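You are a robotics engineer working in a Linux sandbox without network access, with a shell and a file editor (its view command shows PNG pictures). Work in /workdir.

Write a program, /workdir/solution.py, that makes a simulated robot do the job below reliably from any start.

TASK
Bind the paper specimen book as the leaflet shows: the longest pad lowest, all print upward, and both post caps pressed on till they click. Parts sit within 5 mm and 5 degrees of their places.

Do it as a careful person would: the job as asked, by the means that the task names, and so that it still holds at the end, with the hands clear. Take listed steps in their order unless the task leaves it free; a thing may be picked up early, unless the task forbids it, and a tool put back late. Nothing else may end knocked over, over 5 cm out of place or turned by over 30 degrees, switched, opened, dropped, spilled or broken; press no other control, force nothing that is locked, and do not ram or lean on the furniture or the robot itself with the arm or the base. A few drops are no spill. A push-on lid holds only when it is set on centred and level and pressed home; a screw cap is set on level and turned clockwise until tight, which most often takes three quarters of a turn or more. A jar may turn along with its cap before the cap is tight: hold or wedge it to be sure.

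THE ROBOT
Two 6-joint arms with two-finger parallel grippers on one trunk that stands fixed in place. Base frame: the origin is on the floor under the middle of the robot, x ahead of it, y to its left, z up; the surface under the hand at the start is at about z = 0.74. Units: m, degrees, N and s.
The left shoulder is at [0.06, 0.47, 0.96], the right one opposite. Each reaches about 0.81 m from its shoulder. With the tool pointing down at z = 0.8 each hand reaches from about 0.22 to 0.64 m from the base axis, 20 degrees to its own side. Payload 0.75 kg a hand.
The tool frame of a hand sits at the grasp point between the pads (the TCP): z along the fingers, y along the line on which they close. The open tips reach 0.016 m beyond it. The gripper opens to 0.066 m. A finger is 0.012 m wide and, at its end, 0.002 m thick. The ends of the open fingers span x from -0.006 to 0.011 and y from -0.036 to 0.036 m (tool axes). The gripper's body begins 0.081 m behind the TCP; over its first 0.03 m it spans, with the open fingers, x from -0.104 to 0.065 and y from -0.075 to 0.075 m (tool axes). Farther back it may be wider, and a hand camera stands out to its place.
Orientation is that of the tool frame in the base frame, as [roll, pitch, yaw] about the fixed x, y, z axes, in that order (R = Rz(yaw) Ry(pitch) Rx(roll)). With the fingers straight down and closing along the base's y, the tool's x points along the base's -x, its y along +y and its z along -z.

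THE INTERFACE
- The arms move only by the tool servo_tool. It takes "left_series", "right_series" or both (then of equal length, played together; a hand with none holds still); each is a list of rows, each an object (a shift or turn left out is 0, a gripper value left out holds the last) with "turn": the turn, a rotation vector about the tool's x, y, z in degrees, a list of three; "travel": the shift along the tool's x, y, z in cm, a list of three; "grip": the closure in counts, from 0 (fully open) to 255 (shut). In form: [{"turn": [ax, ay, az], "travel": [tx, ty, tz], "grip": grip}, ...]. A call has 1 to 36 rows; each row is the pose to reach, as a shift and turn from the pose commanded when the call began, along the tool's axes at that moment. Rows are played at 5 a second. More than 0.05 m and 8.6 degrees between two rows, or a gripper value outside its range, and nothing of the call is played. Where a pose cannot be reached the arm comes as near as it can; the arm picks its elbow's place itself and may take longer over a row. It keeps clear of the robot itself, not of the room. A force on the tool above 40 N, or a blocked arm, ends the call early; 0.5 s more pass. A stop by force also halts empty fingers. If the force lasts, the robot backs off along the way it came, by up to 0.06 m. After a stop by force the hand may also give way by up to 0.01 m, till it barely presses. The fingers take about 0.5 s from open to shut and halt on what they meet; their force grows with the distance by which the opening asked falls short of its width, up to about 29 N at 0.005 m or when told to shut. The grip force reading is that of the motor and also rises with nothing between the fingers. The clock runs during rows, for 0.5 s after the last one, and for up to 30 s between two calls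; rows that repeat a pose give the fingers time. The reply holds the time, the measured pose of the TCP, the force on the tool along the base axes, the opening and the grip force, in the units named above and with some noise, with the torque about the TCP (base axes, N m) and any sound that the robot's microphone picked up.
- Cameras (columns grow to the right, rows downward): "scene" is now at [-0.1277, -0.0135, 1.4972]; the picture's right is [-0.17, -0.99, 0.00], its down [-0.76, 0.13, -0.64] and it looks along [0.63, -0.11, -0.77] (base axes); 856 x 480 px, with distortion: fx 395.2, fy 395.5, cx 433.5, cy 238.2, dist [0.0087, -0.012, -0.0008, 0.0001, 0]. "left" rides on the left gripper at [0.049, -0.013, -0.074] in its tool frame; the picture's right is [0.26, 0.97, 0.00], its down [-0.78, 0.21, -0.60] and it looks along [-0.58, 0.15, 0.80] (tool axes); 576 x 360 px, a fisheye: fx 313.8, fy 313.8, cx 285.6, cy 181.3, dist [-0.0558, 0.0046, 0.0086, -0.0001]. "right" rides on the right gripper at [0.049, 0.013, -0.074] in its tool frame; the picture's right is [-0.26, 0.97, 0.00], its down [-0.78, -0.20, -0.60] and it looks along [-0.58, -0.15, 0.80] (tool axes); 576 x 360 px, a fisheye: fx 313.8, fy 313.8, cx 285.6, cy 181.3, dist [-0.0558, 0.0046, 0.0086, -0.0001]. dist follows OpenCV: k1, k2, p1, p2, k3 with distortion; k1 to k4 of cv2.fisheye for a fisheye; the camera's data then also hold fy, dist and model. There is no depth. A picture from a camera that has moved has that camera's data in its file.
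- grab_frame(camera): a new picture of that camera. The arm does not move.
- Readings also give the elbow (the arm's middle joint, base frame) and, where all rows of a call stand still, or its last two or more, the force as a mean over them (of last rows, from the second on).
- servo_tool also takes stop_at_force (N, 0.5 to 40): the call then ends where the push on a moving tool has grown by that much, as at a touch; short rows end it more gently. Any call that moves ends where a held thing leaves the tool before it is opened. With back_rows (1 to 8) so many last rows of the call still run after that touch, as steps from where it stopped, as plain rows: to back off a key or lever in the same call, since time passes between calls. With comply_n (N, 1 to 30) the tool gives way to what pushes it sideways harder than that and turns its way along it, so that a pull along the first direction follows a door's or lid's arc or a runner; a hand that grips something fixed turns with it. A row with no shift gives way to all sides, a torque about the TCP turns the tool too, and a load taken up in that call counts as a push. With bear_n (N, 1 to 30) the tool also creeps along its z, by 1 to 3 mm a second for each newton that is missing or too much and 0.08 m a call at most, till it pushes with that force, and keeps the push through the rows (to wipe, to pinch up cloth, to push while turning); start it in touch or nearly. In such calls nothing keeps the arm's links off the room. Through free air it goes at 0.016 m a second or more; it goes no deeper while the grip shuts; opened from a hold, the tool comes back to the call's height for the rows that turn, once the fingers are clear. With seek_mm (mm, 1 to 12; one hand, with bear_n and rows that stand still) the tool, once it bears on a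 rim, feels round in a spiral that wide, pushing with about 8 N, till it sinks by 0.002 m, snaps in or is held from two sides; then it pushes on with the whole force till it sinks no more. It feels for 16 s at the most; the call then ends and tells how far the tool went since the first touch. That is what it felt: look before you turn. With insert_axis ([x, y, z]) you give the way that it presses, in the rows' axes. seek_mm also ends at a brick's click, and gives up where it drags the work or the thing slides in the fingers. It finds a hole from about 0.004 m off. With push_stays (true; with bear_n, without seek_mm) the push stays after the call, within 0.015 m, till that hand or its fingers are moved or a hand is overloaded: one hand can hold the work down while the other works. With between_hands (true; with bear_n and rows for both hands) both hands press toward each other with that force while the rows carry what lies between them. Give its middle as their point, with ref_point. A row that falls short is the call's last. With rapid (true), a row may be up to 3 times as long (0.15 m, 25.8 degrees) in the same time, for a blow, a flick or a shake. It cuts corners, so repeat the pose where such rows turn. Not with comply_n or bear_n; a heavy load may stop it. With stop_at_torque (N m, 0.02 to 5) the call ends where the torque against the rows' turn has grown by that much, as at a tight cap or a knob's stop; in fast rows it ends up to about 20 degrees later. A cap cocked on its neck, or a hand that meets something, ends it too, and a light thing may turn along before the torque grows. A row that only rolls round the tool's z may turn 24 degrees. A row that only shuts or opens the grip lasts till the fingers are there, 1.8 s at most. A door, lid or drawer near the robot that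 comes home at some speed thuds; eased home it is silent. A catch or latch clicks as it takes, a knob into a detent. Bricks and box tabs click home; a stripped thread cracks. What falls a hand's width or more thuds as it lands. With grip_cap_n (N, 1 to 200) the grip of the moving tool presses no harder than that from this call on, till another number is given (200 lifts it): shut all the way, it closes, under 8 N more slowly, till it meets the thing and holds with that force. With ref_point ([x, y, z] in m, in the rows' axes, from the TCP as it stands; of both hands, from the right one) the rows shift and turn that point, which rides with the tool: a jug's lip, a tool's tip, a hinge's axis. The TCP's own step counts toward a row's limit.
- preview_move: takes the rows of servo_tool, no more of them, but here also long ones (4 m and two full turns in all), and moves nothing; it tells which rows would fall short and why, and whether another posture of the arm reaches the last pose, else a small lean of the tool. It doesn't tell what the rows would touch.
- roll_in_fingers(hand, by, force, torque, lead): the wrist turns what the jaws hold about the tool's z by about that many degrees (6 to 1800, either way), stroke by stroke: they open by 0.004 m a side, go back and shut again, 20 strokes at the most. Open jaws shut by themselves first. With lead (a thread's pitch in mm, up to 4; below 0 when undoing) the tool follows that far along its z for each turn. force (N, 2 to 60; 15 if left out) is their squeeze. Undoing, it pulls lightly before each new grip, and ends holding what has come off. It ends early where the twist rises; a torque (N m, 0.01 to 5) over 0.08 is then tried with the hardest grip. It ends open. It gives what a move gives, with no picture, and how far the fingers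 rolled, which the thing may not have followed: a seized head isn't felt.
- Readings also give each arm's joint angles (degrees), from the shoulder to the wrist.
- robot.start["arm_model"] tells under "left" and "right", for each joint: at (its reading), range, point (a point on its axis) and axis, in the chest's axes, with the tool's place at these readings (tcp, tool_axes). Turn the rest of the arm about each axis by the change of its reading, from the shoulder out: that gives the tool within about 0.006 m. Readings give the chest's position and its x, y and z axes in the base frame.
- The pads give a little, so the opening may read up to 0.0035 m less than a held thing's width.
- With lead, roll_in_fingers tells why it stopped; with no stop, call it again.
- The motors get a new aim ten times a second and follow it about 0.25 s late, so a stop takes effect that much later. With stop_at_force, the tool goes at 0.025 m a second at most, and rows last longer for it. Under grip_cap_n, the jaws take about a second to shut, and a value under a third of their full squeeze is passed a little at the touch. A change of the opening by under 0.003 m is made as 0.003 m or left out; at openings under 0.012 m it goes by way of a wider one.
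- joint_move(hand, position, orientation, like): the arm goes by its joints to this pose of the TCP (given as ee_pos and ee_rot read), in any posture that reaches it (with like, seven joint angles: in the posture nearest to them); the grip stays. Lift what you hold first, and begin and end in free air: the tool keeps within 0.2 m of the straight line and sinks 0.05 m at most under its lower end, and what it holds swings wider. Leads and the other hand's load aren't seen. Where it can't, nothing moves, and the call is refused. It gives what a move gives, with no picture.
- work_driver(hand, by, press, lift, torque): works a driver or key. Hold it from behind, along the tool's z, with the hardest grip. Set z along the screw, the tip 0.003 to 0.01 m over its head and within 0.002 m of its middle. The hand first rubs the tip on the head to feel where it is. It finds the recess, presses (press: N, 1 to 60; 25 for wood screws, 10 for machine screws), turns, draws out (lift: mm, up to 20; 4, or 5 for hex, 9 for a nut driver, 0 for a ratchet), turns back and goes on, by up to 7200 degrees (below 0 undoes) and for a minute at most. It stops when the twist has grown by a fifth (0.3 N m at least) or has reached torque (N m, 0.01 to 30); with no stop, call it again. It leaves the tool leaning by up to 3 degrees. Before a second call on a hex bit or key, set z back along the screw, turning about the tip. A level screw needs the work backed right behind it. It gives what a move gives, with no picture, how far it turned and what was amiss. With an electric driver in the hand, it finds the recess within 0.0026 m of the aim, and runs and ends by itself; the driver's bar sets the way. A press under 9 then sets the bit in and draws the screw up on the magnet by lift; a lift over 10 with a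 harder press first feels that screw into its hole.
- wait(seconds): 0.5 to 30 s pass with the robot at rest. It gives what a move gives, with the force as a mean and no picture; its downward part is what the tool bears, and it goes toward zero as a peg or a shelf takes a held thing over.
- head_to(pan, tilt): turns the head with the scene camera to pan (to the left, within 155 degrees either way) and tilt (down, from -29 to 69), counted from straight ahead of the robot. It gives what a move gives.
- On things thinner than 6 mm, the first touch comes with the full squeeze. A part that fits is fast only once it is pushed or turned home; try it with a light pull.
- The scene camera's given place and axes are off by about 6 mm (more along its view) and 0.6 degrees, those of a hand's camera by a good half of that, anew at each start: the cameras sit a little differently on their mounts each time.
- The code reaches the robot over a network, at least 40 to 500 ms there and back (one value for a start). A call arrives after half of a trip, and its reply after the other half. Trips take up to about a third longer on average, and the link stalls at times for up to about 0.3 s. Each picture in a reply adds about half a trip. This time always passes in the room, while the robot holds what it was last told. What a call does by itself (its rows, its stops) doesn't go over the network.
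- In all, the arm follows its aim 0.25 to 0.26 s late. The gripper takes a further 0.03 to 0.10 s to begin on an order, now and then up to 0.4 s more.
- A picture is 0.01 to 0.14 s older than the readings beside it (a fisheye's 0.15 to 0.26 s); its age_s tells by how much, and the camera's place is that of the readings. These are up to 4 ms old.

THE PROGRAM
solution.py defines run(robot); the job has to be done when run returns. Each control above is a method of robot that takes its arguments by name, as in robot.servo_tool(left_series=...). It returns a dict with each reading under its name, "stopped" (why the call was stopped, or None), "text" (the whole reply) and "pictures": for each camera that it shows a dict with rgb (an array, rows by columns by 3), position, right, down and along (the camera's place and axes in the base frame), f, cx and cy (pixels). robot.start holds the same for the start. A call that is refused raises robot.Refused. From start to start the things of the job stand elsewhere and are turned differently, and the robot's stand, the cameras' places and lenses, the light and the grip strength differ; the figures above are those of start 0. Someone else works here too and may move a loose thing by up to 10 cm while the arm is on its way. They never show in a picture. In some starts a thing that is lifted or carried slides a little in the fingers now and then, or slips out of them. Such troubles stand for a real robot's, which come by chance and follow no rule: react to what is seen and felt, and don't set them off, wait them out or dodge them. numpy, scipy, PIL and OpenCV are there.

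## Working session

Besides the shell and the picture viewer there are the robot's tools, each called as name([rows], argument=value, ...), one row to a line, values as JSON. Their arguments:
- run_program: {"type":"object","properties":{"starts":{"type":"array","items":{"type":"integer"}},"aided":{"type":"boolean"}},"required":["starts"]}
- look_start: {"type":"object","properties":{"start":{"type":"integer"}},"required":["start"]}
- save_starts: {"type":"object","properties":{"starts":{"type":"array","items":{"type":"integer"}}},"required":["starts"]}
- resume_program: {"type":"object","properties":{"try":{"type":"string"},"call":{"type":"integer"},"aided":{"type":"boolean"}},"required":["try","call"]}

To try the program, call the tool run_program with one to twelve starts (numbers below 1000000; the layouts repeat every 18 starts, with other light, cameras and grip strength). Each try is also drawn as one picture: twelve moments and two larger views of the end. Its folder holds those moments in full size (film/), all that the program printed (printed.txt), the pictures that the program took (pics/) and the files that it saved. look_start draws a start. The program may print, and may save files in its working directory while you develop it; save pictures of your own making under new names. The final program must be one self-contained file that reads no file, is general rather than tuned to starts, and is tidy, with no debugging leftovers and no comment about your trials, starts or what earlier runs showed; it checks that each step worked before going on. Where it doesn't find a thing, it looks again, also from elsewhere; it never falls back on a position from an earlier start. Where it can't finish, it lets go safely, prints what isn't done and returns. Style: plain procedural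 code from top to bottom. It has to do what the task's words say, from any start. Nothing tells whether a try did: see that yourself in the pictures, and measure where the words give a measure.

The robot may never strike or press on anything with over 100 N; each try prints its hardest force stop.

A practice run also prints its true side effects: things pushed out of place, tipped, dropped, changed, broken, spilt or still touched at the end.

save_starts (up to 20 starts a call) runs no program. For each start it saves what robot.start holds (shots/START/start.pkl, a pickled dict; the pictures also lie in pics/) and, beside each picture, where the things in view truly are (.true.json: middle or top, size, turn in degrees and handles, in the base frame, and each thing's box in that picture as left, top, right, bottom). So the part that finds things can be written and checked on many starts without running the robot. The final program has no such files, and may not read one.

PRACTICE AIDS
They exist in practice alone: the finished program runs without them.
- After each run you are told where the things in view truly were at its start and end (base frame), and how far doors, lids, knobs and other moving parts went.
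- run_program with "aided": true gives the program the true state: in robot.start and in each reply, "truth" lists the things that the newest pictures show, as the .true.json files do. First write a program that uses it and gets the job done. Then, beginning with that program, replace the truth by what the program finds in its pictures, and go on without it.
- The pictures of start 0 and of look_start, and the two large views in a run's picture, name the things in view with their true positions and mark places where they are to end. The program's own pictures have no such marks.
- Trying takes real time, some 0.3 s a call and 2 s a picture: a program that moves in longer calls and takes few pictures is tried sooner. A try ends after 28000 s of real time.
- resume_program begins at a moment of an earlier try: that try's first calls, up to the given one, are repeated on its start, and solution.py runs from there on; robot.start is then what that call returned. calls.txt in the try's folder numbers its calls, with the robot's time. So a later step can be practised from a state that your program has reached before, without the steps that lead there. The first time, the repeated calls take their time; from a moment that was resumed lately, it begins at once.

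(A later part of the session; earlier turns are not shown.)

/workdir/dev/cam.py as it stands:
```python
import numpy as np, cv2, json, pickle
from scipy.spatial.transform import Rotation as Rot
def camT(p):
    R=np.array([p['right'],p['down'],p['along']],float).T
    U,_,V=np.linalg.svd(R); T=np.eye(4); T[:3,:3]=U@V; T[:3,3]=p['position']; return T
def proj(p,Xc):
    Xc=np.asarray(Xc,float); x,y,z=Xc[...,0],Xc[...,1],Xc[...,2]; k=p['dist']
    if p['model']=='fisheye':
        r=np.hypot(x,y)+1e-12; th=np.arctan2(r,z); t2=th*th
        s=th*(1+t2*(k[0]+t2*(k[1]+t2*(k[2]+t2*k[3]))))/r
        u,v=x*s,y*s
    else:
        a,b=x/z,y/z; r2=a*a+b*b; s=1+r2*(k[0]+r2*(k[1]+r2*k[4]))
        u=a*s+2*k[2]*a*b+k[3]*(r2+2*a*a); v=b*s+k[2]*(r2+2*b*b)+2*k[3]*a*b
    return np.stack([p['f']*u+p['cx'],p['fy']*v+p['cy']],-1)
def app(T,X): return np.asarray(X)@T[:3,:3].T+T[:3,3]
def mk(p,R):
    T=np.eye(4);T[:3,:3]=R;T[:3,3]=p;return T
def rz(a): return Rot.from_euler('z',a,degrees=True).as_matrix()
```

```bash
cd /workdir; cut -c1-130 runs/004_start0/printed.txt | sed -n '1,64p;185,222p'
```

```text
left go [0.3  0.45 0.98] err [ 1.3 -1.2 -2.2] [-0.8  0.4 -0.2] F [12.5, -1.6, 1.2] open 0.066 None clock 3.0 pics []
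right go [ 0.42 -0.27  0.86] err [ 3.8 -0.7  5.7] [ 0.2 -1.  -0.5] F [2.4, 0.6, 5.1] open 0.066 None clock 6.4 pics []
right go [ 0.42 -0.27  0.86] err [ 3.4 -1.   4.1] [-0.  -0.8 -0.3] F [-2.4, -1.5, 2.4] open 0.066 None clock 7.5 pics []
right go [ 0.421 -0.27   0.86 ] err [ 1.8 -1.2  3.2] [-0.1 -0.6 -0.3] F [-5.3, -4.0, 1.4] open 0.066 None clock 8.5 pics []
right go [ 0.422 -0.27   0.86 ] err [ 0.3 -1.5  2.6] [-0.2 -0.4 -0.3] F [-9.3, -5.6, -0.3] open 0.066 None clock 9.5 pics []
right go [ 0.423 -0.27   0.86 ] err [-0.5 -1.2  2.5] [-0.2 -0.3 -0.2] F [-8.4, -5.6, 0.2] open 0.066 None clock 10.5 pics []
right go [ 0.424 -0.27   0.86 ] err [-0.7 -1.1  2.4] [-0.2 -0.3 -0.1] F [-11.3, -5.4, 0.3] open 0.066 None clock 11.5 pics []
right go [ 0.425 -0.27   0.86 ] err [-1.2 -0.7  2.5] [-0.2 -0.3 -0.1] F [-10.9, -5.4, -0.6] open 0.066 None clock 12.4 pics []
right go [ 0.426 -0.27   0.86 ] err [-0.7  0.   2.7] [-0.2 -0.3  0.1] F [-11.2, -6.0, 0.2] open 0.066 None clock 13.5 pics []
right go [ 0.427 -0.27   0.86 ] err [-0.9  0.2  2.8] [-0.2 -0.3  0.1] F [-10.1, -4.4, 0.6] open 0.066 None clock 14.5 pics []
right go [ 0.428 -0.27   0.86 ] err [-0.9  0.1  2.9] [-0.2 -0.3  0.1] F [-10.3, -4.5, -0.2] open 0.066 None clock 15.5 pics []
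right go [ 0.429 -0.27   0.86 ] err [-0.8 -0.6  2.5] [-0.2 -0.3  0.1] F [-11.1, -5.2, -0.3] open 0.066 None clock 16.4 pics []
right go [ 0.43 -0.27  0.86] err [-0.5  0.1  2.6] [-0.2 -0.3  0.1] F [-10.3, -5.8, 0.2] open 0.066 None clock 17.4 pics []
right go [ 0.431 -0.27   0.86 ] err [-0.2  0.9  2.4] [-0.2 -0.3  0.1] F [-11.1, -5.1, -0.9] open 0.066 None clock 18.5 pics []
right go [ 0.432 -0.27   0.86 ] err [-0.5  0.   2.4] [-0.2 -0.3  0.1] F [-11.7, -5.6, -0.3] open 0.066 None clock 19.5 pics []
right go [ 0.433 -0.27   0.86 ] err [0.1 0.2 2. ] [-0.2 -0.3  0. ] F [-10.9, -5.7, -0.1] open 0.066 None clock 20.5 pics []
right go [ 0.434 -0.27   0.86 ] err [0.  0.4 1.9] [-0.2 -0.3  0. ] F [-11.5, -5.8, -0.4] open 0.066 None clock 21.5 pics []
right go [ 0.435 -0.27   0.86 ] err [-1.   0.4  1.9] [-0.2 -0.3  0. ] F [-10.1, -5.6, -0.4] open 0.066 None clock 22.4 pics []
right go [ 0.434 -0.27   0.86 ] err [0.  0.4 1.9] [-0.2 -0.3  0. ] F [-11.1, -5.8, 0.5] open 0.066 None clock 23.5 pics []
right go [ 0.433 -0.27   0.86 ] err [1.  0.4 1.9] [-0.2 -0.3  0. ] F [-7.9, -3.7, 0.2] open 0.066 None clock 24.5 pics []
right go [ 0.432 -0.27   0.86 ] err [2.  0.4 1.9] [-0.2 -0.3  0. ] F [-1.4, -0.2, 0.7] open 0.066 None clock 25.5 pics []
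right go [ 0.431 -0.27   0.86 ] err [3.  0.4 1.9] [-0.2 -0.3  0. ] F [3.9, 1.3, 2.1] open 0.066 None clock 26.5 pics []
right go [ 0.43 -0.27  0.86] err [ 2.5 -0.3  1.2] [-0.3 -0.1  0. ] F [6.4, 2.5, 1.8] open 0.066 None clock 27.5 pics []
right go [ 0.429 -0.27   0.86 ] err [ 2.  -0.9 -0.7] [-0.4 -0.   0. ] F [6.3, 4.0, 2.1] open 0.066 None clock 28.6 pics []
right go [ 0.428 -0.27   0.86 ] err [ 2.6 -1.2 -1.1] [-0.4  0.1 -0. ] F [7.0, 3.6, 1.1] open 0.066 None clock 29.5 pics []
right go [ 0.427 -0.27   0.86 ] err [ 2.1 -1.8 -2.6] [-0.5  0.3 -0. ] F [8.5, 4.0, 1.4] open 0.066 None clock 30.5 pics []
right go [ 0.426 -0.27   0.86 ] err [ 2.6 -1.4 -2.8] [-0.5  0.3 -0. ] F [8.1, 3.3, 0.6] open 0.066 None clock 31.5 pics []
right go [ 0.425 -0.27   0.86 ] err [ 2.6 -1.8 -3.7] [-0.6  0.5  0.1] F [9.8, 4.4, 0.2] open 0.066 None clock 32.5 pics []
right go [ 0.424 -0.27   0.86 ] err [ 1.7 -1.9 -5.1] [-0.7  0.6  0.1] F [10.2, 4.2, -2.0] open 0.066 None clock 33.6 pics []
right go [ 0.423 -0.27   0.86 ] err [ 1.3 -2.  -6.1] [-0.8  0.8  0.1] F [11.6, 4.7, -2.1] open 0.066 None clock 34.5 pics []
right go [ 0.422 -0.27   0.86 ] err [ 0.3 -2.3 -7.7] [-0.9  1.   0.1] F [12.4, 5.2, -3.3] open 0.066 None clock 35.5 pics []
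right go [ 0.421 -0.27   0.86 ] err [ 0.3 -2.1 -8.1] [-0.9  1.   0.1] F [13.1, 5.6, -3.1] open 0.066 None clock 36.5 pics []
right go [ 0.42 -0.27  0.86] err [-0.3 -1.7 -8.1] [-0.9  1.  -0. ] F [12.6, 6.1, -3.4] open 0.066 None clock 37.5 pics []
right go [ 0.419 -0.27   0.86 ] err [ 0.7 -1.7 -8.1] [-0.9  1.  -0. ] F [11.5, 5.5, -3.0] open 0.066 None clock 38.6 pics []
right go [ 0.418 -0.27   0.86 ] err [ 0.9 -2.1 -8.2] [-0.9  1.  -0. ] F [13.4, 5.4, -1.9] open 0.066 None clock 39.5 pics []
right go [ 0.417 -0.27   0.86 ] err [ 1.3 -1.7 -7.6] [-0.9  0.9 -0. ] F [12.1, 5.6, -2.6] open 0.066 None clock 40.5 pics []
right go [ 0.416 -0.27   0.86 ] err [ 0.3 -2.2 -7.2] [-0.9  0.9 -0. ] F [12.1, 6.1, -2.7] open 0.066 None clock 41.5 pics []
right go [ 0.415 -0.27   0.86 ] err [ 0.8 -1.8 -7.7] [-0.9  0.9 -0. ] F [12.3, 6.1, -3.3] open 0.066 None clock 42.5 pics []
right go [ 0.414 -0.27   0.86 ] err [ 0.1 -2.2 -7.8] [-0.9  0.9 -0. ] F [12.2, 5.7, -3.2] open 0.066 None clock 43.6 pics []
right go [ 0.413 -0.27   0.86 ] err [ 0.1 -2.4 -7.4] [-0.9  0.9 -0. ] F [11.1, 6.4, -2.0] open 0.066 None clock 44.6 pics []
right go [ 0.412 -0.27   0.86 ] err [ 0.2 -2.4 -7.2] [-0.9  0.9 -0. ] F [10.9, 6.2, -3.3] open 0.066 None clock 45.6 pics []
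right go [ 0.411 -0.27   0.86 ] err [ 0.6 -1.7 -7.2] [-0.9  0.9 -0. ] F [12.0, 6.0, -3.0] open 0.066 None clock 46.5 pics []
right go [ 0.41 -0.27  0.86] err [ 0.7 -1.9 -7.4] [-0.9  0.9 -0. ] F [11.6, 6.1, -3.3] open 0.066 None clock 47.5 pics []
right go [ 0.409 -0.27   0.86 ] err [ 0.6 -2.  -7.8] [-0.9  0.9 -0. ] F [11.5, 6.3, -3.4] open 0.066 None clock 48.6 pics []
right go [ 0.408 -0.27   0.86 ] err [ 0.6 -2.1 -7.9] [-0.9  0.9 -0. ] F [12.1, 5.9, -3.6] open 0.066 None clock 49.6 pics []
right go [ 0.407 -0.27   0.86 ] err [ 1.4 -1.9 -7.8] [-0.9  0.9 -0. ] F [11.4, 5.8, -2.9] open 0.066 None clock 50.6 pics []
right go [ 0.406 -0.27   0.86 ] err [ 0.6 -2.3 -7. ] [-0.9  0.9 -0. ] F [12.5, 5.5, -2.7] open 0.066 None clock 51.5 pics []
right go [ 0.405 -0.27   0.86 ] err [ 0.5 -1.6 -7.7] [-0.9  0.9 -0. ] F [12.3, 5.8, -2.8] open 0.066 None clock 52.5 pics []
right go [ 0.406 -0.27   0.86 ] err [-0.6 -1.5 -7.7] [-0.9  0.9 -0. ] F [9.3, 4.8, -3.1] open 0.066 None clock 53.6 pics []
right go [ 0.407 -0.27   0.86 ] err [-1.6 -1.5 -7.7] [-0.9  0.9 -0. ] F [1.8, 1.9, -6.0] open 0.066 None clock 54.6 pics []
right go [ 0.408 -0.27   0.86 ] err [-2.6 -1.5 -7.7] [-0.9  0.9 -0. ] F [-2.6, -0.2, -5.2] open 0.066 None clock 55.6 pics []
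right go [ 0.409 -0.27   0.86 ] err [-3.  -1.4 -7.3] [-0.9  0.9 -0. ] F [-2.7, -1.7, -5.7] open 0.066 None clock 56.6 pics []
right go [ 0.41 -0.27  0.86] err [-3.2 -1.3 -6.7] [-0.8  0.7 -0. ] F [-4.7, -1.6, -5.2] open 0.066 None clock 57.5 pics []
right go [ 0.411 -0.27   0.86 ] err [-3.1 -1.8 -6. ] [-0.8  0.7 -0. ] F [-3.7, -1.8, -4.6] open 0.066 None clock 58.6 pics []
right go [ 0.412 -0.27   0.86 ] err [-3.  -1.2 -5.1] [-0.7  0.5 -0. ] F [-5.2, -2.9, -4.2] open 0.066 None clock 59.6 pics []
right go [ 0.413 -0.27   0.86 ] err [-2.2 -1.5 -3.9] [-0.6  0.4 -0. ] F [-6.9, -2.7, -3.1] open 0.066 None clock 60.6 pics []
right go [ 0.414 -0.27   0.86 ] err [-2.  -1.4 -2.9] [-0.5  0.3 -0. ] F [-7.1, -2.6, -3.0] open 0.066 None clock 61.6 pics []
right go [ 0.415 -0.27   0.86 ] err [-1.3 -1.  -1.2] [-0.5  0.2 -0. ] F [-7.9, -3.5, -1.8] open 0.066 None clock 62.6 pics []
right go [ 0.416 -0.27   0.86 ] err [-0.9 -1.2  0. ] [-0.4 -0.   0. ] F [-5.4, -2.4, -0.4] open 0.066 None clock 63.7 pics []
right go [ 0.417 -0.27   0.86 ] err [-1.1 -0.7  0.5] [-0.4 -0.   0. ] F [-9.5, -4.5, -2.3] open 0.066 None clock 64.6 pics []
right go [ 0.418 -0.27   0.86 ] err [-1.2 -0.7  1.3] [-0.3 -0.2  0. ] F [-9.3, -4.9, -0.8] open 0.066 None clock 65.6 pics []
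right go [ 0.419 -0.27   0.86 ] err [-0.8 -0.7  2.2] [-0.2 -0.3  0. ] F [-9.8, -4.7, -0.4] open 0.066 None clock 66.6 pics []
right go [ 0.42 -0.27  0.86] err [-0.7 -0.1  2.7] [-0.2 -0.3  0. ] F [-10.2, -4.4, 0.0] open 0.066 None clock 67.6 pics []
right go [ 0.42 -0.27  0.86] err [-0.7 -0.1  2.7] [-0.2 -0.3  0. ] F [-9.9, -4.6, -0.6] open 0.066 None clock 68.7 pics []
right go [ 0.42 -0.27  0.86] err [-1.2 -1.9 -7.4] [-0.8  0.7 -0. ] F [-2.9, -1.8, -5.4] open 0.066 None clock 190.5 pics []
right go [ 0.42 -0.27  0.86] err [-1.2 -1.9 -7.4] [-0.8  0.7 -0. ] F [-2.5, -1.7, -5.1] open 0.066 None clock 191.6 pics []
right go [ 0.42 -0.27  0.86] err [-1.4 -1.6 -7.4] [-0.7  0.8 -0. ] F [4.2, 3.7, -3.9] open 0.066 None clock 192.7 pics []
right go [ 0.42 -0.27  0.86] err [-1.7 -1.2 -7.3] [-0.6  0.8 -0. ] F [-0.8, 0.6, -5.4] open 0.066 None clock 193.6 pics []
right go [ 0.42 -0.27  0.86] err [-0.7 -1.1 -7.5] [-0.5  0.6 -0.1] F [6.2, 3.8, -3.9] open 0.066 None clock 194.9 pics []
right go [ 0.42 -0.27  0.86] err [-1.8 -1.3 -7.5] [-0.6  0.9 -0.1] F [0.5, 0.4, -4.1] open 0.066 None clock 195.9 pics []
right go [ 0.42 -0.27  0.86] err [-0.6 -0.5 -7.6] [-0.4  0.5 -0.2] F [10.8, 6.6, -2.1] open 0.066 None clock 197.1 pics []
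right go [ 0.42 -0.27  0.86] err [-1.  -1.5 -7.6] [-0.6  0.7 -0.2] F [1.9, 0.2, -4.1] open 0.066 None clock 198.0 pics []
right go [ 0.42 -0.27  0.86] err [-1.2 -1.2 -7.6] [-0.5  0.7  0.3] F [6.8, 5.4, -2.9] open 0.066 None clock 199.1 pics []
right go [ 0.42 -0.27  0.86] err [-2.  -2.2 -7.3] [-0.8  1.   0.3] F [-2.3, -1.4, -5.8] open 0.066 None clock 200.1 pics []
right go [ 0.42 -0.27  0.86] err [-1.7 -2.  -7.3] [-0.7  0.9  0.3] F [5.1, 1.7, -4.3] open 0.066 None clock 201.3 pics []
right go [ 0.42 -0.27  0.86] err [-1.2 -1.6 -7.3] [-0.7  0.7  0.3] F [7.6, 3.0, -3.8] open 0.066 None clock 202.3 pics []
right go [ 0.42 -0.27  0.86] err [-1.4 -1.3 -7.3] [-0.6  0.8  0.6] F [-0.7, 0.3, -4.9] open 0.066 None clock 203.3 pics []
right go [ 0.42 -0.27  0.86] err [-1.7 -1.7 -6.7] [-0.8  1.   0.2] F [-3.7, -3.8, -5.0] open 0.066 None clock 204.5 pics []
right go [ 0.42 -0.27  0.86] err [-0.9 -1.4 -6.6] [-0.7  0.7  0.3] F [7.5, 4.0, -2.6] open 0.066 None clock 205.6 pics []
right go [ 0.42 -0.27  0.86] err [-1.  -1.1 -6.6] [-0.6  0.7  0.6] F [7.7, 4.0, -2.5] open 0.066 None clock 206.7 pics []
right go [ 0.42 -0.27  0.86] err [-1.6 -1.8 -6.6] [-0.8  0.9  0.2] F [0.5, 0.2, -5.2] open 0.066 None clock 207.8 pics []
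right go [ 0.42 -0.27  0.86] err [-1.1 -1.6 -6.6] [-0.7  0.8  0.3] F [7.2, 3.8, -3.0] open 0.066 None clock 208.8 pics []
right go [ 0.42 -0.27  0.86] err [-1.3 -1.3 -6.6] [-0.7  0.9  0.7] F [-0.9, -0.9, -5.2] open 0.066 None clock 209.8 pics []
right go [ 0.42 -0.27  0.86] err [-0.8 -0.9 -6.6] [-0.6  0.7  0.2] F [6.7, 4.0, -2.5] open 0.066 None clock 210.8 pics []
right go [ 0.42 -0.27  0.86] err [-1.  -1.4 -6.6] [-0.7  0.8 -0.1] F [1.8, 0.5, -4.2] open 0.066 None clock 211.9 pics []
right go [ 0.42 -0.27  0.86] err [-1.  -1.4 -6.6] [-0.7  0.8 -0.6] F [1.7, 0.2, -3.1] open 0.066 None clock 212.9 pics []
right go [ 0.42 -0.27  0.86] err [-1.2 -1.1 -6.6] [-0.6  0.8 -0.1] F [3.9, 1.9, -3.9] open 0.066 None clock 214.0 pics []
right go [ 0.42 -0.27  0.86] err [-0.7 -1.1 -6.6] [-0.6  0.7 -0.2] F [1.7, 0.4, -4.3] open 0.066 None clock 214.9 pics []
right go [ 0.42 -0.27  0.86] err [-0.8 -1.2 -6.6] [-0.7  0.7 -0.7] F [1.5, 0.7, -3.9] open 0.066 None clock 216.1 pics []
right go [ 0.42 -0.27  0.86] err [-0.9 -0.9 -6.6] [-0.6  0.7 -0.2] F [4.1, 2.2, -3.4] open 0.066 None clock 217.1 pics []
right go [ 0.4474 -0.2921  0.8625] err [-10.3   7.9   1.3] [ -0.4  -4.2 -59.4] F [-11.8, -6.4, -0.4] open 0.066 None clock 221.2 p
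right go [ 0.5026 -0.1573  0.9038] err [ -64.9 -126.4  -40. ] [ -8.6   1.7 174.4] F [-6.6, -3.2, 1.6] open 0.066 None clock 222.1 
right go [ 0.4832 -0.3989  0.9114] err [ -4.4 354.7 -43.2] [ -8.9   2.5 175.1] F [-13.9, -14.5, -0.6] open 0.066 None clock 226.6 
right go [ 0.3551 -0.0547  0.8925] err [ 218.6 -340.4  -33.5] [ -6.3   2.1 174.9] F [-4.0, 1.0, -2.9] open 0.066 None clock 229.7 
right go [ 0.3257 -0.3503  0.9002] err [285.6 134.1 -28.4] [ -9.6  -0.7 143.5] F [-10.4, -5.6, -0.1] open 0.066 None clock 232.2 p
right go [ 0.3967 -0.0011  0.9189] err [ 137.1 -276.7  -63.9] [ -8.8   0.2 136.5] F [15.9, 7.3, -3.1] open 0.066 None clock 233.8 
right go [ 0.4577 -0.2444  0.8681] err [140.1  69.3 -19.8] [ -8.9  -0.5 131.8] F [-6.3, -3.9, 1.4] open 0.066 None clock 235.4 pic
right go [ 0.382  -0.2057  0.9134] err [215.9  30.8 -64.4] [-5.9 -0.2 80.9] F [-0.4, -1.6, 2.9] open 0.066 None clock 236.3 pics [
right go [ 0.4343 -0.2713  0.8957] err [163.8  96.7 -46.2] [   3.6   -6.5 -138.8] F [-4.0, -2.6, 0.9] open 0.066 None clock 237.3 
right go [ 0.4981 -0.3091  0.8974] err [ 24.3 119.1 -69.5] [   1.5   -7.6 -138.6] F [16.0, 8.6, -2.9] open 0.066 None clock 240.2 
right go [ 0.4774 -0.3043  0.9126] err [ 64.4 126.9 -53.6] [   3.4   -6.6 -139. ] F [-14.5, -11.1, -1.3] open 0.066 None clock 241
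right go [ 0.3501 -0.2199  0.9078] err [245.7  50.8 -44.9] [   2.    -2.6 -164.8] F [-10.7, -6.4, 1.3] open 0.066 None clock 243.1
```

```bash
cd /workdir; cat > dev/kin.py <<'EOF'
import numpy as np
from scipy.spatial.transform import Rotation as Rot
J6=[0,1,3,4,5,6]
class Kin:
    def __init__(s,start,h):
        m=start['arm_model'][h]; c=np.array(start['chest position'])
        s.q0=np.radians(np.array(m['at'])[J6]); s.pt=np.array(m['point'])[J6]+c
        s.ax=np.array(m['axis'])[J6]; s.ax/=np.linalg.norm(s.ax,axis=1)[:,None]
        U,_,V=np.linalg.svd(np.array(m['tool_axes']).T)
        s.T0=np.eye(4); s.T0[:3,:3]=U@V; s.T0[:3,3]=np.array(m['tcp'])+c
        s.lim=np.radians(np.array(m['range'])[J6])
    def fk(s,q,jac=False):
        R=np.eye(3);t=np.zeros(3);A=[];P=[]
        Rs=Rot.from_rotvec(s.ax*(q-s.q0)[:,None]).as_matrix()
        for i in range(6):
            A.append(R@s.ax[i]);P.append(R@s.pt[i]+t)
            t=t+R@(s.pt[i]-Rs[i]@s.pt[i]);R=R@Rs[i]
        T=np.eye(4);T[:3,:3]=R@s.T0[:3,:3];T[:3,3]=R@s.T0[:3,3]+t
        if not jac: return T
        A=np.array(A);P=np.array(P)
        return T,np.vstack([np.cross(A,T[:3,3]-P).T,A.T])
    def ik(s,T,q):
        q=q.copy()
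        for _ in range(30):
            F,J=s.fk(q,True)
            e=np.r_[T[:3,3]-F[:3,3],Rot.from_matrix(T[:3,:3]@F[:3,:3].T).as_rotvec()]
            if np.abs(e).max()<1e-7:break
            d=np.linalg.solve(J.T@J+1e-8*np.eye(6),J.T@e); q+=d*min(1,0.4/np.abs(d).max())
        return q
EOF
cat > dev/an1.py <<'EOF'
import sys; sys.path.insert(0,'dev')
from cam import *; from kin import *
np.set_printoptions(precision=2,suppress=True,linewidth=200)
D=pickle.load(open('runs/004_start0/log1.pkl','rb')); K=Kin(D['start'],'right')
q0=None
for i,e in enumerate(D['log']):
    r=e['r']; q=np.radians(np.array(r['right_joint angles'])[J6])
    Tm=mk(r['right_ee_pos'],Rot.from_euler('xyz',r['right_ee_rot'],degrees=True).as_matrix())
    qm=K.ik(Tm,q); 
    if e['tag']=='rand':
        print('rand',np.degrees(q),np.degrees(qm-q),(K.fk(q)[:3,3]-Tm[:3,3])*1000); continue
    qc=K.ik(mk(e['cp'],e['cR']),q)
    if q0 is None:q0=qc; print(np.degrees(q0))
    if i<62 or i%3==0: print(i,e['tag'],'cmd',np.degrees(qc-q0),'meas-cmd',np.degrees(qm-qc),'jr',np.degrees(q-qc))
EOF
python3 dev/an1.py
```

```text
[ 29.06  20.11 102.49  -0.04  57.43 -60.96]
0  cmd [0. 0. 0. 0. 0. 0.] meas-cmd [-0.19 -0.63 -0.26 -0.38 -0.08  0.51] jr [-0.16 -0.61 -0.29 -0.36 -0.03  0.46]
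1 ax0 cmd [-0. -0. -0. -0.  0. -0.] meas-cmd [-0.16 -0.4  -0.27 -0.46 -0.02  0.39] jr [-0.16 -0.41 -0.29 -0.36 -0.03  0.26]
2 ax0 cmd [-0.07  0.14 -0.23  0.    0.09 -0.07] meas-cmd [-0.08 -0.42 -0.03 -0.45 -0.02  0.46] jr [-0.1  -0.45 -0.06 -0.36  0.09  0.33]
3 ax0 cmd [-0.13  0.28 -0.45  0.    0.17 -0.13] meas-cmd [-0.02 -0.47  0.18 -0.44  0.04  0.51] jr [-0.03 -0.49  0.16 -0.36  0.1   0.4 ]
4 ax0 cmd [-0.2   0.42 -0.68  0.    0.26 -0.2 ] meas-cmd [ 0.04 -0.5   0.25 -0.38  0.08  0.44] jr [ 0.04 -0.52  0.19 -0.36  0.11  0.46]
5 ax0 cmd [-0.27  0.55 -0.9   0.    0.35 -0.27] meas-cmd [ 0.07 -0.51  0.29 -0.38  0.05  0.37] jr [ 0.1  -0.56  0.32 -0.36  0.12  0.43]
6 ax0 cmd [-0.33  0.69 -1.13  0.    0.44 -0.33] meas-cmd [ 0.15 -0.56  0.35 -0.38  0.04  0.45] jr [ 0.17 -0.6   0.34 -0.36  0.03  0.5 ]
7 ax0 cmd [-0.4   0.83 -1.36  0.    0.53 -0.4 ] meas-cmd [ 0.2  -0.46  0.14 -0.38  0.15  0.3 ] jr [ 0.14 -0.44  0.17 -0.36  0.15  0.36]
8 ax0 cmd [-0.47  0.97 -1.59  0.    0.62 -0.47] meas-cmd [ 0.24 -0.48  0.16 -0.38  0.16  0.33] jr [ 0.2  -0.48  0.2  -0.36  0.16  0.33]
9 ax0 cmd [-0.53  1.11 -1.82  0.    0.71 -0.53] meas-cmd [ 0.22 -0.5   0.16 -0.38  0.17  0.32] jr [ 0.27 -0.52  0.13 -0.36  0.17  0.4 ]
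10 ax0 cmd [-0.6   1.25 -2.05  0.    0.8  -0.6 ] meas-cmd [ 0.13 -0.5   0.26 -0.37  0.07  0.23] jr [ 0.13 -0.46  0.26 -0.36  0.08  0.26]
11 ax0 cmd [-0.66  1.39 -2.28  0.    0.89 -0.66] meas-cmd [ 0.2  -0.41  0.09 -0.37  0.15  0.29] jr [ 0.2  -0.4   0.09 -0.36  0.09  0.33]
12 ax0 cmd [-0.73  1.53 -2.51  0.    0.98 -0.73] meas-cmd [ 0.27 -0.29 -0.06 -0.37  0.18  0.37] jr [ 0.26 -0.34 -0.08 -0.36  0.19  0.39]
13 ax0 cmd [-0.79  1.67 -2.74  0.    1.07 -0.79] meas-cmd [ 0.18 -0.4   0.12 -0.37  0.11  0.28] jr [ 0.13 -0.38  0.15 -0.36  0.1   0.35]
14 ax0 cmd [-0.85  1.81 -2.98  0.    1.16 -0.86] meas-cmd [ 0.17 -0.26 -0.02 -0.37  0.11  0.36] jr [ 0.19 -0.32 -0.01 -0.36  0.11  0.32]
15 ax0 cmd [-0.92  1.95 -3.21  0.    1.25 -0.92] meas-cmd [ 0.2  -0.25 -0.01 -0.37  0.09  0.39] jr [ 0.26 -0.26  0.02 -0.36  0.12  0.38]
16 ax0 cmd [-0.98  2.1  -3.44  0.    1.35 -0.98] meas-cmd [ 0.26 -0.39  0.22 -0.37  0.    0.45] jr [ 0.32 -0.4   0.25 -0.36  0.03  0.45]
17 ax0 cmd [-0.92  1.95 -3.21  0.    1.25 -0.92] meas-cmd [ 0.2  -0.25 -0.01 -0.37  0.09  0.39] jr [ 0.26 -0.26  0.02 -0.36  0.12  0.38]
18 ax0 cmd [-0.85  1.81 -2.98  0.    1.16 -0.86] meas-cmd [ 0.13 -0.11 -0.25 -0.37  0.19  0.33] jr [ 0.19 -0.12 -0.21 -0.36  0.21  0.32]
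19 ax0 cmd [-0.79  1.67 -2.74  0.    1.07 -0.79] meas-cmd [ 0.07  0.03 -0.48 -0.37  0.28  0.26] jr [ 0.13  0.02 -0.45 -0.36  0.3   0.25]
20 ax0 cmd [-0.73  1.53 -2.51  0.    0.98 -0.73] meas-cmd [ 0.01  0.17 -0.71 -0.37  0.37  0.2 ] jr [ 0.06  0.16 -0.68 -0.36  0.39  0.19]
21 ax0 cmd [-0.66  1.39 -2.28  0.    0.89 -0.66] meas-cmd [-0.05  0.24 -0.67 -0.36  0.48  0.14] jr [-0.    0.3  -0.71 -0.36  0.49  0.13]
22 ax0 cmd [-0.6   1.25 -2.05  0.    0.8  -0.6 ] meas-cmd [-0.07  0.39 -0.48 -0.41  0.28  0.15] jr [-0.07  0.44 -0.54 -0.36  0.38  0.06]
23 ax0 cmd [-0.53  1.11 -1.82  0.    0.71 -0.53] meas-cmd [-0.17  0.54 -0.64 -0.36  0.38  0.02] jr [-0.13  0.58 -0.67 -0.36  0.47 -0.  ]
24 ax0 cmd [-0.47  0.97 -1.59  0.    0.62 -0.47] meas-cmd [-0.21  0.69 -0.56 -0.35  0.36 -0.03] jr [-0.2   0.72 -0.6  -0.36  0.36  0.03]
25 ax0 cmd [-0.4   0.83 -1.36  0.    0.53 -0.4 ] meas-cmd [-0.2   0.81 -0.71 -0.35  0.4  -0.01] jr [-0.16  0.86 -0.73 -0.36  0.45 -0.04]
26 ax0 cmd [-0.33  0.69 -1.13  0.    0.44 -0.33] meas-cmd [-0.25  1.   -0.8  -0.34  0.53 -0.17] jr [-0.23  1.   -0.76 -0.36  0.53 -0.1 ]
27 ax0 cmd [-0.27  0.55 -0.9   0.    0.35 -0.27] meas-cmd [-0.18  1.08 -0.62 -0.39  0.4  -0.07] jr [-0.2   1.14 -0.68 -0.36  0.52 -0.07]
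28 ax0 cmd [-0.2   0.42 -0.68  0.    0.26 -0.2 ] meas-cmd [-0.17  1.25 -0.66 -0.38  0.5  -0.07] jr [-0.16  1.28 -0.71 -0.36  0.61 -0.04]
29 ax0 cmd [-0.13  0.28 -0.45  0.    0.17 -0.13] meas-cmd [-0.15  1.37 -0.5  -0.36  0.44 -0.05] jr [-0.13  1.41 -0.54 -0.36  0.5  -0.  ]
30 ax0 cmd [-0.07  0.14 -0.23  0.    0.09 -0.07] meas-cmd [-0.13  1.43 -0.5  -0.36  0.38 -0.02] jr [-0.1   1.45 -0.56 -0.36  0.49  0.03]
31 ax0 cmd [-0. -0.  0.  0. -0. -0.] meas-cmd [-0.04  1.38 -0.41 -0.36  0.34  0.16] jr [-0.06  1.39 -0.49 -0.36  0.37  0.16]
32 ax0 cmd [ 0.07 -0.14  0.22 -0.   -0.09  0.07] meas-cmd [-0.11  1.52 -0.64 -0.36  0.43  0.09] jr [-0.13  1.53 -0.71 -0.36  0.46  0.1 ]
33 ax0 cmd [ 0.14 -0.28  0.45 -0.   -0.17  0.14] meas-cmd [-0.17  1.53 -0.62 -0.36  0.41  0.03] jr [-0.2   1.47 -0.54 -0.36  0.35  0.03]
34 ax0 cmd [ 0.2  -0.41  0.67 -0.   -0.26  0.2 ] meas-cmd [-0.13  1.5  -0.72 -0.41  0.44  0.1 ] jr [-0.17  1.5  -0.76 -0.36  0.43  0.06]
35 ax0 cmd [ 0.27 -0.55  0.89 -0.   -0.34  0.27] meas-cmd [-0.12  1.29 -0.45 -0.41  0.39  0.11] jr [-0.14  1.34 -0.58 -0.36  0.42  0.09]
36 ax0 cmd [ 0.34 -0.69  1.12 -0.   -0.43  0.34] meas-cmd [-0.11  1.44 -0.58 -0.41  0.37  0.12] jr [-0.1   1.48 -0.61 -0.36  0.4   0.12]
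37 ax0 cmd [ 0.41 -0.82  1.34 -0.   -0.51  0.41] meas-cmd [-0.11  1.33 -0.37 -0.41  0.27  0.12] jr [-0.17  1.31 -0.43 -0.36  0.39  0.05]
38 ax0 cmd [ 0.48 -0.96  1.56 -0.   -0.6   0.48] meas-cmd [-0.13  1.27 -0.36 -0.41  0.32  0.1 ] jr [-0.14  1.25 -0.35 -0.36  0.37  0.08]
39 ax0 cmd [ 0.55 -1.1   1.78 -0.   -0.68  0.55] meas-cmd [-0.14  1.26 -0.4  -0.41  0.36  0.09] jr [-0.11  1.29 -0.47 -0.36  0.46  0.11]
40 ax0 cmd [ 0.62 -1.23  2.   -0.   -0.77  0.62] meas-cmd [-0.08  1.37 -0.57 -0.4   0.42  0.14] jr [-0.08  1.42 -0.69 -0.36  0.54  0.14]
41 ax0 cmd [ 0.69 -1.37  2.22 -0.   -0.85  0.69] meas-cmd [-0.12  1.39 -0.55 -0.4   0.39  0.11] jr [-0.15  1.46 -0.61 -0.36  0.42  0.17]
42 ax0 cmd [ 0.76 -1.51  2.44 -0.   -0.93  0.76] meas-cmd [-0.12  1.42 -0.49 -0.4   0.31  0.11] jr [-0.12  1.4  -0.53 -0.36  0.4   0.2 ]
43 ax0 cmd [ 0.83 -1.64  2.66 -0.   -1.01  0.83] meas-cmd [-0.14  1.42 -0.47 -0.4   0.28  0.09] jr [-0.1   1.43 -0.44 -0.36  0.29  0.13]
44 ax0 cmd [ 0.9  -1.78  2.87 -0.   -1.1   0.9 ] meas-cmd [-0.17  1.53 -0.68 -0.4   0.37  0.06] jr [-0.17  1.47 -0.66 -0.36  0.37  0.06]
45 ax0 cmd [ 0.98 -1.91  3.09 -0.   -1.18  0.98] meas-cmd [-0.16  1.31 -0.49 -0.4   0.41  0.07] jr [-0.14  1.3  -0.58 -0.36  0.45  0.09]
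46 ax0 cmd [ 1.05 -2.05  3.31 -0.   -1.26  1.05] meas-cmd [-0.07  1.43 -0.52 -0.39  0.32  0.16] jr [-0.11  1.44 -0.6  -0.36  0.43  0.12]
47 ax0 cmd [ 0.98 -1.91  3.09 -0.   -1.18  0.98] meas-cmd [ 0.02  1.29 -0.29 -0.39  0.24  0.25] jr [ 0.06  1.3  -0.38 -0.36  0.25  0.29]
48 ax0 cmd [ 0.9  -1.78  2.87 -0.   -1.1   0.9 ] meas-cmd [ 0.09  1.15 -0.08 -0.39  0.15  0.32] jr [ 0.13  1.17 -0.16 -0.36  0.17  0.26]
49 ax0 cmd [ 0.83 -1.64  2.66 -0.   -1.01  0.83] meas-cmd [ 0.16  1.02  0.14 -0.39  0.07  0.39] jr [ 0.1   1.03  0.06 -0.36  0.09  0.33]
50 ax0 cmd [ 0.76 -1.51  2.44 -0.   -0.93  0.76] meas-cmd [ 0.2   0.93  0.19 -0.39  0.11  0.43] jr [ 0.18  0.9   0.17 -0.36  0.1   0.4 ]
51 ax0 cmd [ 0.69 -1.37  2.22 -0.   -0.85  0.69] meas-cmd [ 0.24  0.72  0.38 -0.41 -0.1   0.47] jr [ 0.25  0.76  0.29 -0.36  0.02  0.47]
52 ax0 cmd [ 0.62 -1.23  2.   -0.   -0.77  0.62] meas-cmd [ 0.17  0.62  0.39 -0.41  0.    0.4 ] jr [ 0.22  0.62  0.31 -0.36  0.04  0.44]
53 ax0 cmd [ 0.55 -1.1   1.78 -0.   -0.68  0.55] meas-cmd [ 0.24  0.46  0.43 -0.43 -0.11  0.48] jr [ 0.19  0.49  0.33 -0.36 -0.04  0.41]
54 ax0 cmd [ 0.48 -0.96  1.56 -0.   -0.6   0.48] meas-cmd [ 0.13  0.34  0.34 -0.39 -0.04  0.34] jr [ 0.16  0.35  0.25 -0.36 -0.03  0.38]
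55 ax0 cmd [ 0.41 -0.82  1.34 -0.   -0.51  0.41] meas-cmd [ 0.11  0.2   0.35 -0.34 -0.03  0.3 ] jr [ 0.13  0.21  0.27 -0.36  0.09  0.35]
56 ax0 cmd [ 0.34 -0.69  1.12 -0.   -0.43  0.34] meas-cmd [ 0.13  0.1   0.12 -0.4   0.21  0.35] jr [ 0.1   0.08  0.09 -0.36  0.1   0.32]
57 ax0 cmd [ 0.27 -0.55  0.89 -0.   -0.34  0.27] meas-cmd [ 0.09 -0.11  0.18 -0.41  0.13  0.31] jr [ 0.06 -0.06  0.12 -0.36  0.22  0.29]
58 ax0 cmd [ 0.2  -0.41  0.67 -0.   -0.26  0.2 ] meas-cmd [ 0.16 -0.15  0.13 -0.41  0.22  0.38] jr [ 0.13 -0.2   0.14 -0.36  0.13  0.36]
59 ax0 cmd [ 0.14 -0.28  0.45 -0.   -0.17  0.14] meas-cmd [ 0.17 -0.37  0.3  -0.43  0.04  0.4 ] jr [ 0.1  -0.33  0.26 -0.36  0.05  0.33]
60 ax0 cmd [ 0.07 -0.14  0.22 -0.   -0.09  0.07] meas-cmd [ 0.13 -0.48  0.28 -0.38  0.04  0.33] jr [ 0.07 -0.47  0.29 -0.36  0.06  0.3 ]
61 ax0 cmd [-0. -0. -0. -0.  0. -0.] meas-cmd [ 0.19 -0.47  0.15 -0.38  0.16  0.39] jr [ 0.14 -0.41  0.11 -0.36  0.07  0.36]
63 ax1 cmd [ 0.12  0.08 -0.13  0.    0.05  0.12] meas-cmd [ 0.07 -0.4   0.08 -0.38  0.15  0.27] jr [ 0.02 -0.49  0.14 -0.36  0.12  0.24]
66 ax1 cmd [ 0.48  0.31 -0.5   0.    0.2   0.48] meas-cmd [-0.1  -0.37  0.02 -0.38  0.19  0.1 ] jr [-0.15 -0.42  0.02 -0.36  0.28  0.18]
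69 ax1 cmd [ 0.84  0.55 -0.89  0.    0.35  0.84] meas-cmd [-0.03 -0.44  0.11 -0.38  0.17  0.18] jr [-0.01 -0.45  0.1  -0.36  0.23  0.22]
72 ax1 cmd [ 1.2   0.78 -1.28  0.    0.5   1.2 ] meas-cmd [-0.08 -0.44  0.07 -0.38  0.21  0.12] jr [-0.07 -0.49  0.09 -0.36  0.18  0.16]
75 ax1 cmd [ 1.56  1.03 -1.68  0.    0.65  1.56] meas-cmd [-0.02 -0.53  0.08 -0.38  0.29  0.18] jr [-0.02 -0.53  0.09 -0.36  0.22  0.21]
78 ax1 cmd [ 1.67  1.11 -1.81  0.    0.71  1.67] meas-cmd [-0.   -0.43 -0.08 -0.38  0.36  0.19] jr [-0.04 -0.52 -0.08 -0.36  0.37  0.19]
81 ax1 cmd [ 1.32  0.86 -1.41  0.    0.55  1.32] meas-cmd [ 0.2  -0.2  -0.46 -0.38  0.5   0.39] jr [ 0.22 -0.27 -0.48 -0.36  0.52  0.34]
84 ax1 cmd [ 0.96  0.62 -1.02  0.    0.4   0.96] meas-cmd [ 0.24 -0.03 -0.73 -0.44  0.52  0.47] jr [ 0.17 -0.03 -0.87 -0.36  0.58  0.4 ]
87 ax1 cmd [ 0.6   0.39 -0.63  0.    0.25  0.6 ] meas-cmd [ 0.3   0.25 -0.45 -0.41  0.4   0.51] jr [ 0.23  0.2  -0.46 -0.36  0.43  0.46]
90 ax1 cmd [ 0.24  0.15 -0.25  0.    0.1   0.24] meas-cmd [ 0.14  0.5  -0.73 -0.35  0.51  0.33] jr [ 0.09  0.44 -0.64 -0.36  0.48  0.32]
93 ax1 cmd [-0.12 -0.08  0.12 -0.   -0.05 -0.12] meas-cmd [ 0.29  0.69 -0.58 -0.45  0.45  0.53] jr [ 0.26  0.67 -0.61 -0.36  0.52  0.48]
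96 ax1 cmd [-0.49 -0.3   0.49 -0.   -0.19 -0.49] meas-cmd [ 0.29  0.91 -0.59 -0.44  0.46  0.43] jr [ 0.23  0.89 -0.58 -0.36  0.46  0.45]
99 ax1 cmd [-0.86 -0.53  0.86 -0.   -0.33 -0.86] meas-cmd [ 0.24  1.14 -0.58 -0.34  0.39  0.33] jr [ 0.29  1.12 -0.55 -0.36  0.4   0.42]
102 ax1 cmd [-1.23 -0.75  1.22 -0.   -0.47 -1.23] meas-cmd [ 0.28  1.35 -0.61 -0.44  0.48  0.52] jr [ 0.27  1.34 -0.71 -0.36  0.54  0.49]
105 ax1 cmd [-1.61 -0.97  1.57 -0.   -0.6  -1.6 ] meas-cmd [ 0.21  1.38 -0.58 -0.35  0.38  0.41] jr [ 0.24  1.36 -0.56 -0.36  0.38  0.47]
108 ax1 cmd [-1.73 -1.04  1.69 -0.   -0.65 -1.73] meas-cmd [ 0.16  1.34 -0.54 -0.35  0.37  0.36] jr [ 0.17  1.33 -0.58 -0.36  0.42  0.39]
111 ax1 cmd [-1.36 -0.82  1.34 -0.   -0.51 -1.35] meas-cmd [-0.12  1.11 -0.22 -0.35  0.28  0.07] jr [-0.11  1.11 -0.23 -0.36  0.29  0.12]
114 ax1 cmd [-0.98 -0.6   0.98 -0.   -0.38 -0.98] meas-cmd [-0.14  0.92  0.02 -0.39  0.14  0.08] jr [-0.18  0.89  0.03 -0.36  0.15  0.04]
117 ax1 cmd [-0.61 -0.38  0.62 -0.   -0.24 -0.61] meas-cmd [-0.05  0.67  0.22 -0.39 -0.02  0.17] jr [-0.05  0.67  0.19 -0.36  0.01  0.17]
120 ax1 cmd [-0.24 -0.15  0.25 -0.   -0.1  -0.24] meas-cmd [-0.2   0.49  0.16 -0.34  0.08 -0.12] jr [-0.22  0.44  0.16 -0.36  0.07  0.01]
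123 ax2 cmd [-0. -0. -0.  0.  0. -0.] meas-cmd [-0.05  0.35  0.16 -0.39  0.13  0.17] jr [-0.06  0.29  0.21 -0.36  0.07  0.16]
126 ax2 cmd [-0.   -0.3  -0.19  0.    0.49 -0.  ] meas-cmd [-0.01  0.61  0.22 -0.32  0.13  0.16] jr [ 0.04  0.59  0.2  -0.36  0.18  0.16]
129 ax2 cmd [-0.   -0.6  -0.38  0.    0.98 -0.  ] meas-cmd [ 0.02  0.88  0.13 -0.36  0.07  0.22] jr [ 0.04  0.89 -0.   -0.36  0.19  0.16]
132 ax2 cmd [-0.   -0.89 -0.59  0.    1.48 -0.  ] meas-cmd [ 0.01  1.18  0.17 -0.4   0.1   0.23] jr [ 0.04  1.18  0.2  -0.36  0.1   0.16]
135 ax2 cmd [ 0.   -1.18 -0.79  0.    1.97 -0.  ] meas-cmd [-0.01  1.4   0.21 -0.33  0.15  0.18] jr [ 0.04  1.37  0.2  -0.36  0.1   0.16]
138 ax2 cmd [ 0.   -1.46 -1.    0.    2.47 -0.  ] meas-cmd [-0.    1.54  0.13 -0.32  0.09  0.18] jr [ 0.04  1.55  0.11 -0.36  0.11  0.17]
141 ax2 cmd [-0.   -1.18 -0.79  0.    1.97 -0.  ] meas-cmd [ 0.05  1.25 -0.08 -0.44  0.41  0.28] jr [ 0.04  1.27 -0.1  -0.36  0.4   0.16]
144 ax2 cmd [-0.   -0.89 -0.59  0.    1.48 -0.  ] meas-cmd [ 0.02  0.95 -0.25 -0.36  0.39  0.21] jr [ 0.04  0.98 -0.3  -0.36  0.4   0.16]
147 ax2 cmd [-0.   -0.6  -0.38  0.    0.98 -0.  ] meas-cmd [-0.01  0.66 -0.44 -0.33  0.5   0.16] jr [ 0.04  0.69 -0.5  -0.36  0.59  0.16]
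150 ax2 cmd [-0.   -0.3  -0.19  0.    0.49 -0.  ] meas-cmd [ 0.06  0.34 -0.53 -0.41  0.38  0.28] jr [ 0.04  0.39 -0.6  -0.36  0.38  0.16]
153 ax2 cmd [-0. -0. -0.  0.  0. -0.] meas-cmd [ 0.03  0.07 -0.66 -0.42  0.56  0.25] jr [ 0.04  0.09 -0.69 -0.36  0.57  0.16]
156 ax2 cmd [-0.    0.3   0.18 -0.   -0.49  0.  ] meas-cmd [ 0.04 -0.24 -0.59 -0.39  0.44  0.25] jr [ 0.04 -0.21 -0.67 -0.36  0.46  0.16]
159 ax2 cmd [-0.    0.61  0.36 -0.   -0.98  0.  ] meas-cmd [ 0.02 -0.58 -0.53 -0.35  0.59  0.21] jr [ 0.04 -0.52 -0.55 -0.36  0.55  0.16]
162 ax2 cmd [-0.    0.93  0.53 -0.   -1.46  0.  ] meas-cmd [-0.01 -0.41 -0.63 -0.41  0.43  0.21] jr [ 0.04 -0.34 -0.72 -0.36  0.53  0.16]
165 ax2 cmd [-0.    1.24  0.7  -0.   -1.95  0.  ] meas-cmd [ 0.03 -0.46 -0.54 -0.41  0.4   0.26] jr [ 0.04 -0.45 -0.59 -0.36  0.42  0.16]
168 ax2 cmd [-0.    1.56  0.86 -0.   -2.43  0.  ] meas-cmd [ 0.01 -0.58 -0.68 -0.41  0.65  0.24] jr [ 0.04 -0.57 -0.65 -0.36  0.6   0.16]
171 ax2 cmd [-0.    1.24  0.7  -0.   -1.95  0.  ] meas-cmd [ 0.03 -0.3  -0.38 -0.41  0.07  0.26] jr [ 0.04 -0.25 -0.49 -0.36  0.12  0.16]
174 ax2 cmd [-0.    0.93  0.53 -0.   -1.46  0.  ] meas-cmd [ 0.    0.08 -0.29 -0.39  0.05  0.22] jr [ 0.04  0.06 -0.32 -0.36  0.13  0.16]
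177 ax2 cmd [-0.    0.61  0.36 -0.   -0.98  0.  ] meas-cmd [ 0.01  0.33 -0.05 -0.36 -0.01  0.21] jr [ 0.04  0.38 -0.15 -0.36  0.05  0.16]
180 ax2 cmd [-0.    0.3   0.18 -0.   -0.49  0.  ] meas-cmd [ 0.01  0.68  0.03 -0.34  0.02  0.2 ] jr [ 0.04  0.69  0.03 -0.36  0.06  0.16]
183 ax2 cmd [-0. -0.  0. -0. -0. -0.] meas-cmd [ 0.02  1.    0.05 -0.43 -0.05  0.26] jr [ 0.04  0.99  0.01 -0.36 -0.03  0.16]
186 yaw cmd [-0. -0.  0. -0. -0. -1.] meas-cmd [ 0.04  0.97  0.08 -0.18 -0.06  0.15] jr [ 0.04  0.99  0.01 -0.16 -0.03  0.06]
189 yaw cmd [-0.  -0.   0.  -0.  -0.  -2.5] meas-cmd [ 0.04  1.    0.09 -0.16 -0.47  0.33] jr [ 0.04  0.99  0.01 -0.16 -0.42  0.26]
192 yaw cmd [-0. -0.  0. -0. -0. -2.] meas-cmd [-0.    1.    0.04 -0.31  0.22 -0.13] jr [ 0.04  0.99  0.01 -0.26  0.18 -0.14]
195 yaw cmd [-0.  -0.   0.  -0.  -0.  -0.5] meas-cmd [ 0.01  1.    0.03 -0.18 -0.04 -0.48] jr [ 0.04  0.99  0.01 -0.16 -0.13 -0.54]
198 yaw cmd [ 0.  0. -0.  0.  0.  1.] meas-cmd [ 0.02  0.95 -0.05 -0.21  0.   -0.46] jr [ 0.04  0.99 -0.09 -0.16  0.07 -0.54]
201 yaw cmd [ 0.   0.  -0.   0.   0.   2.5] meas-cmd [-0.    1.02 -0.16 -0.16  0.27 -0.61] jr [ 0.04  0.99 -0.09 -0.16  0.17 -0.54]
204 yaw cmd [ 0.  0. -0.  0.  0.  2.] meas-cmd [-0.02  1.01 -0.14 -0.21  0.18  0.7 ] jr [ 0.04  0.99 -0.09 -0.26  0.17  0.76]
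207 yaw cmd [ 0.   0.  -0.   0.   0.   0.5] meas-cmd [ 0.03  1.   -0.13 -0.3   0.09  0.9 ] jr [ 0.04  0.99 -0.09 -0.26  0.07  0.86]
rand [  27.8   23.6   96.1   -3.6   64.7 -174.9] [-0.04  0.04 -0.08  0.03  0.05 -0.07] [-0.3   0.09 -0.08]
rand [  27.8   23.7   95.8   -3.7   64.8 -175.3] [ 0.04  0.05  0.04 -0.02  0.01 -0.03] [ 0.41 -0.08  0.52]
rand [ 46.3  53.4  41.3  -2.6  79.1 -37. ] [ 0.06  0.02 -0.01 -0.1  -0.04  0.05] [ 0.1  -0.31  0.09]
rand [   9.6   35.7   76.    -3.7   63.4 -135.9] [-0.05 -0.    0.09  0.02 -0.05 -0.03] [0.23 0.43 0.43]
rand [  26.2   65.9   16.1   -4.5   94.7 -173.3] [-0.02  0.37 -0.84  0.04  0.44 -0.07] [-0.22  0.   -0.54]
rand [  24.    36.5   75.3   -5.4   66.5 -175. ] [-0.02  0.11 -0.09  0.07  0.06 -0.14] [-0.01 -0.08  0.57]
rand [  30.5   69.4   13.6   -5.4   93.1 -175.2] [ 0.02 -0.26  0.5  -0.09 -0.32  0.1 ] [-0.22  0.01 -0.16]
rand [  30.6   69.4   13.4   -5.5   93.2 -175.3] [-0.04  1.45 -2.88 -0.09  1.44 -0.14] [-0.48  0.56  0.24]
rand [  30.6   69.6   13.    -5.7   93.3 -172.2] [ 0.02  0.67 -1.38 -0.04  0.72 -0.12] [-0.01 -0.14 -0.19]
rand [  31.1   47.8   59.7    0.2   74.7 -110.3] [ 0.01 -0.03  0.03  0.02  0.01 -0.02] [ 0.17 -0.05 -0.14]
rand [ 34.4  47.8  53.9  -9.1  76.4 -98.6] [-0.02  0.05 -0.01  0.01  0.06 -0.  ] [0.14 0.3  0.47]
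rand [  32.6   67.2   15.5  -10.1   92.4 -118.9] [-0.02 -0.07  0.28 -0.02 -0.1   0.06] [0.12 0.41 0.79]
rand [  38.1   60.6   39.3   -3.9   76.7 -175. ] [ 0.06  0.1  -0.14  0.04 -0.   -0.  ] [ 0.16 -0.84  0.23]
rand [  44.6   46.5   57.2  -10.8   73.4 -115.2] [ 0.01 -0.03  0.18 -0.03 -0.18 -0.08] [0.12 0.11 0.6 ]
rand [  35.3   30.9   86.1   -7.6   57.6 -175. ] [-0.02  0.02 -0.   -0.08  0.07 -0.05] [-0.04  0.52  0.13]
rand [  34.5   30.9   85.    -7.7   58.6 -175.3] [ 0.03 -0.01 -0.01 -0.01 -0.01  0.01] [ 0.03 -0.28 -0.11]
rand [  36.4   48.4   54.9   -8.8   69.5 -135.4] [ 0.03  0.01 -0.01 -0.03 -0.02  0.07] [ 0.01 -0.21  0.05]
rand [ 43.3  33.6  83.4 -12.2  56.1  36.1] [-0.02  0.02  0.01  0.06 -0.04 -0.07] [ 0.01 -0.02  0.24]
rand [  51.    40.1   82.8   -2.7   60.5 -139.6] [ 0.02 -0.    0.06  0.05 -0.08 -0.1 ] [ 0.36 -0.14  0.28]
rand [  38.9   69.    14.5   -4.2   98.1 -157.7] [-0.   -0.48  0.95  0.06 -0.5   0.06] [ 0.12 -0.08 -0.08]
rand [  35.    34.8   86.1   -9.1   51.6 -164.3] [ 0.01  0.07  0.02 -0.07 -0.04  0.05] [0.04 0.14 0.68]
rand [  36.1   34.    88.1  -10.7   50.8 -175. ] [ 0.03  0.06 -0.13  0.02  0.06 -0.04] [-0.2  -0.51 -0.11]
rand [  31.6   18.3  127.9  -16.    26.1 -167. ] [-0.06  0.02  0.04 -0.09 -0.09  0.02] [-0.18  0.39  0.19]
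rand [ 37.2  70.5  17.5 -11.   85.6 -45.5] [-0.   -0.05  0.12 -0.08 -0.02  0.03] [-0.04  0.35  0.03]
```

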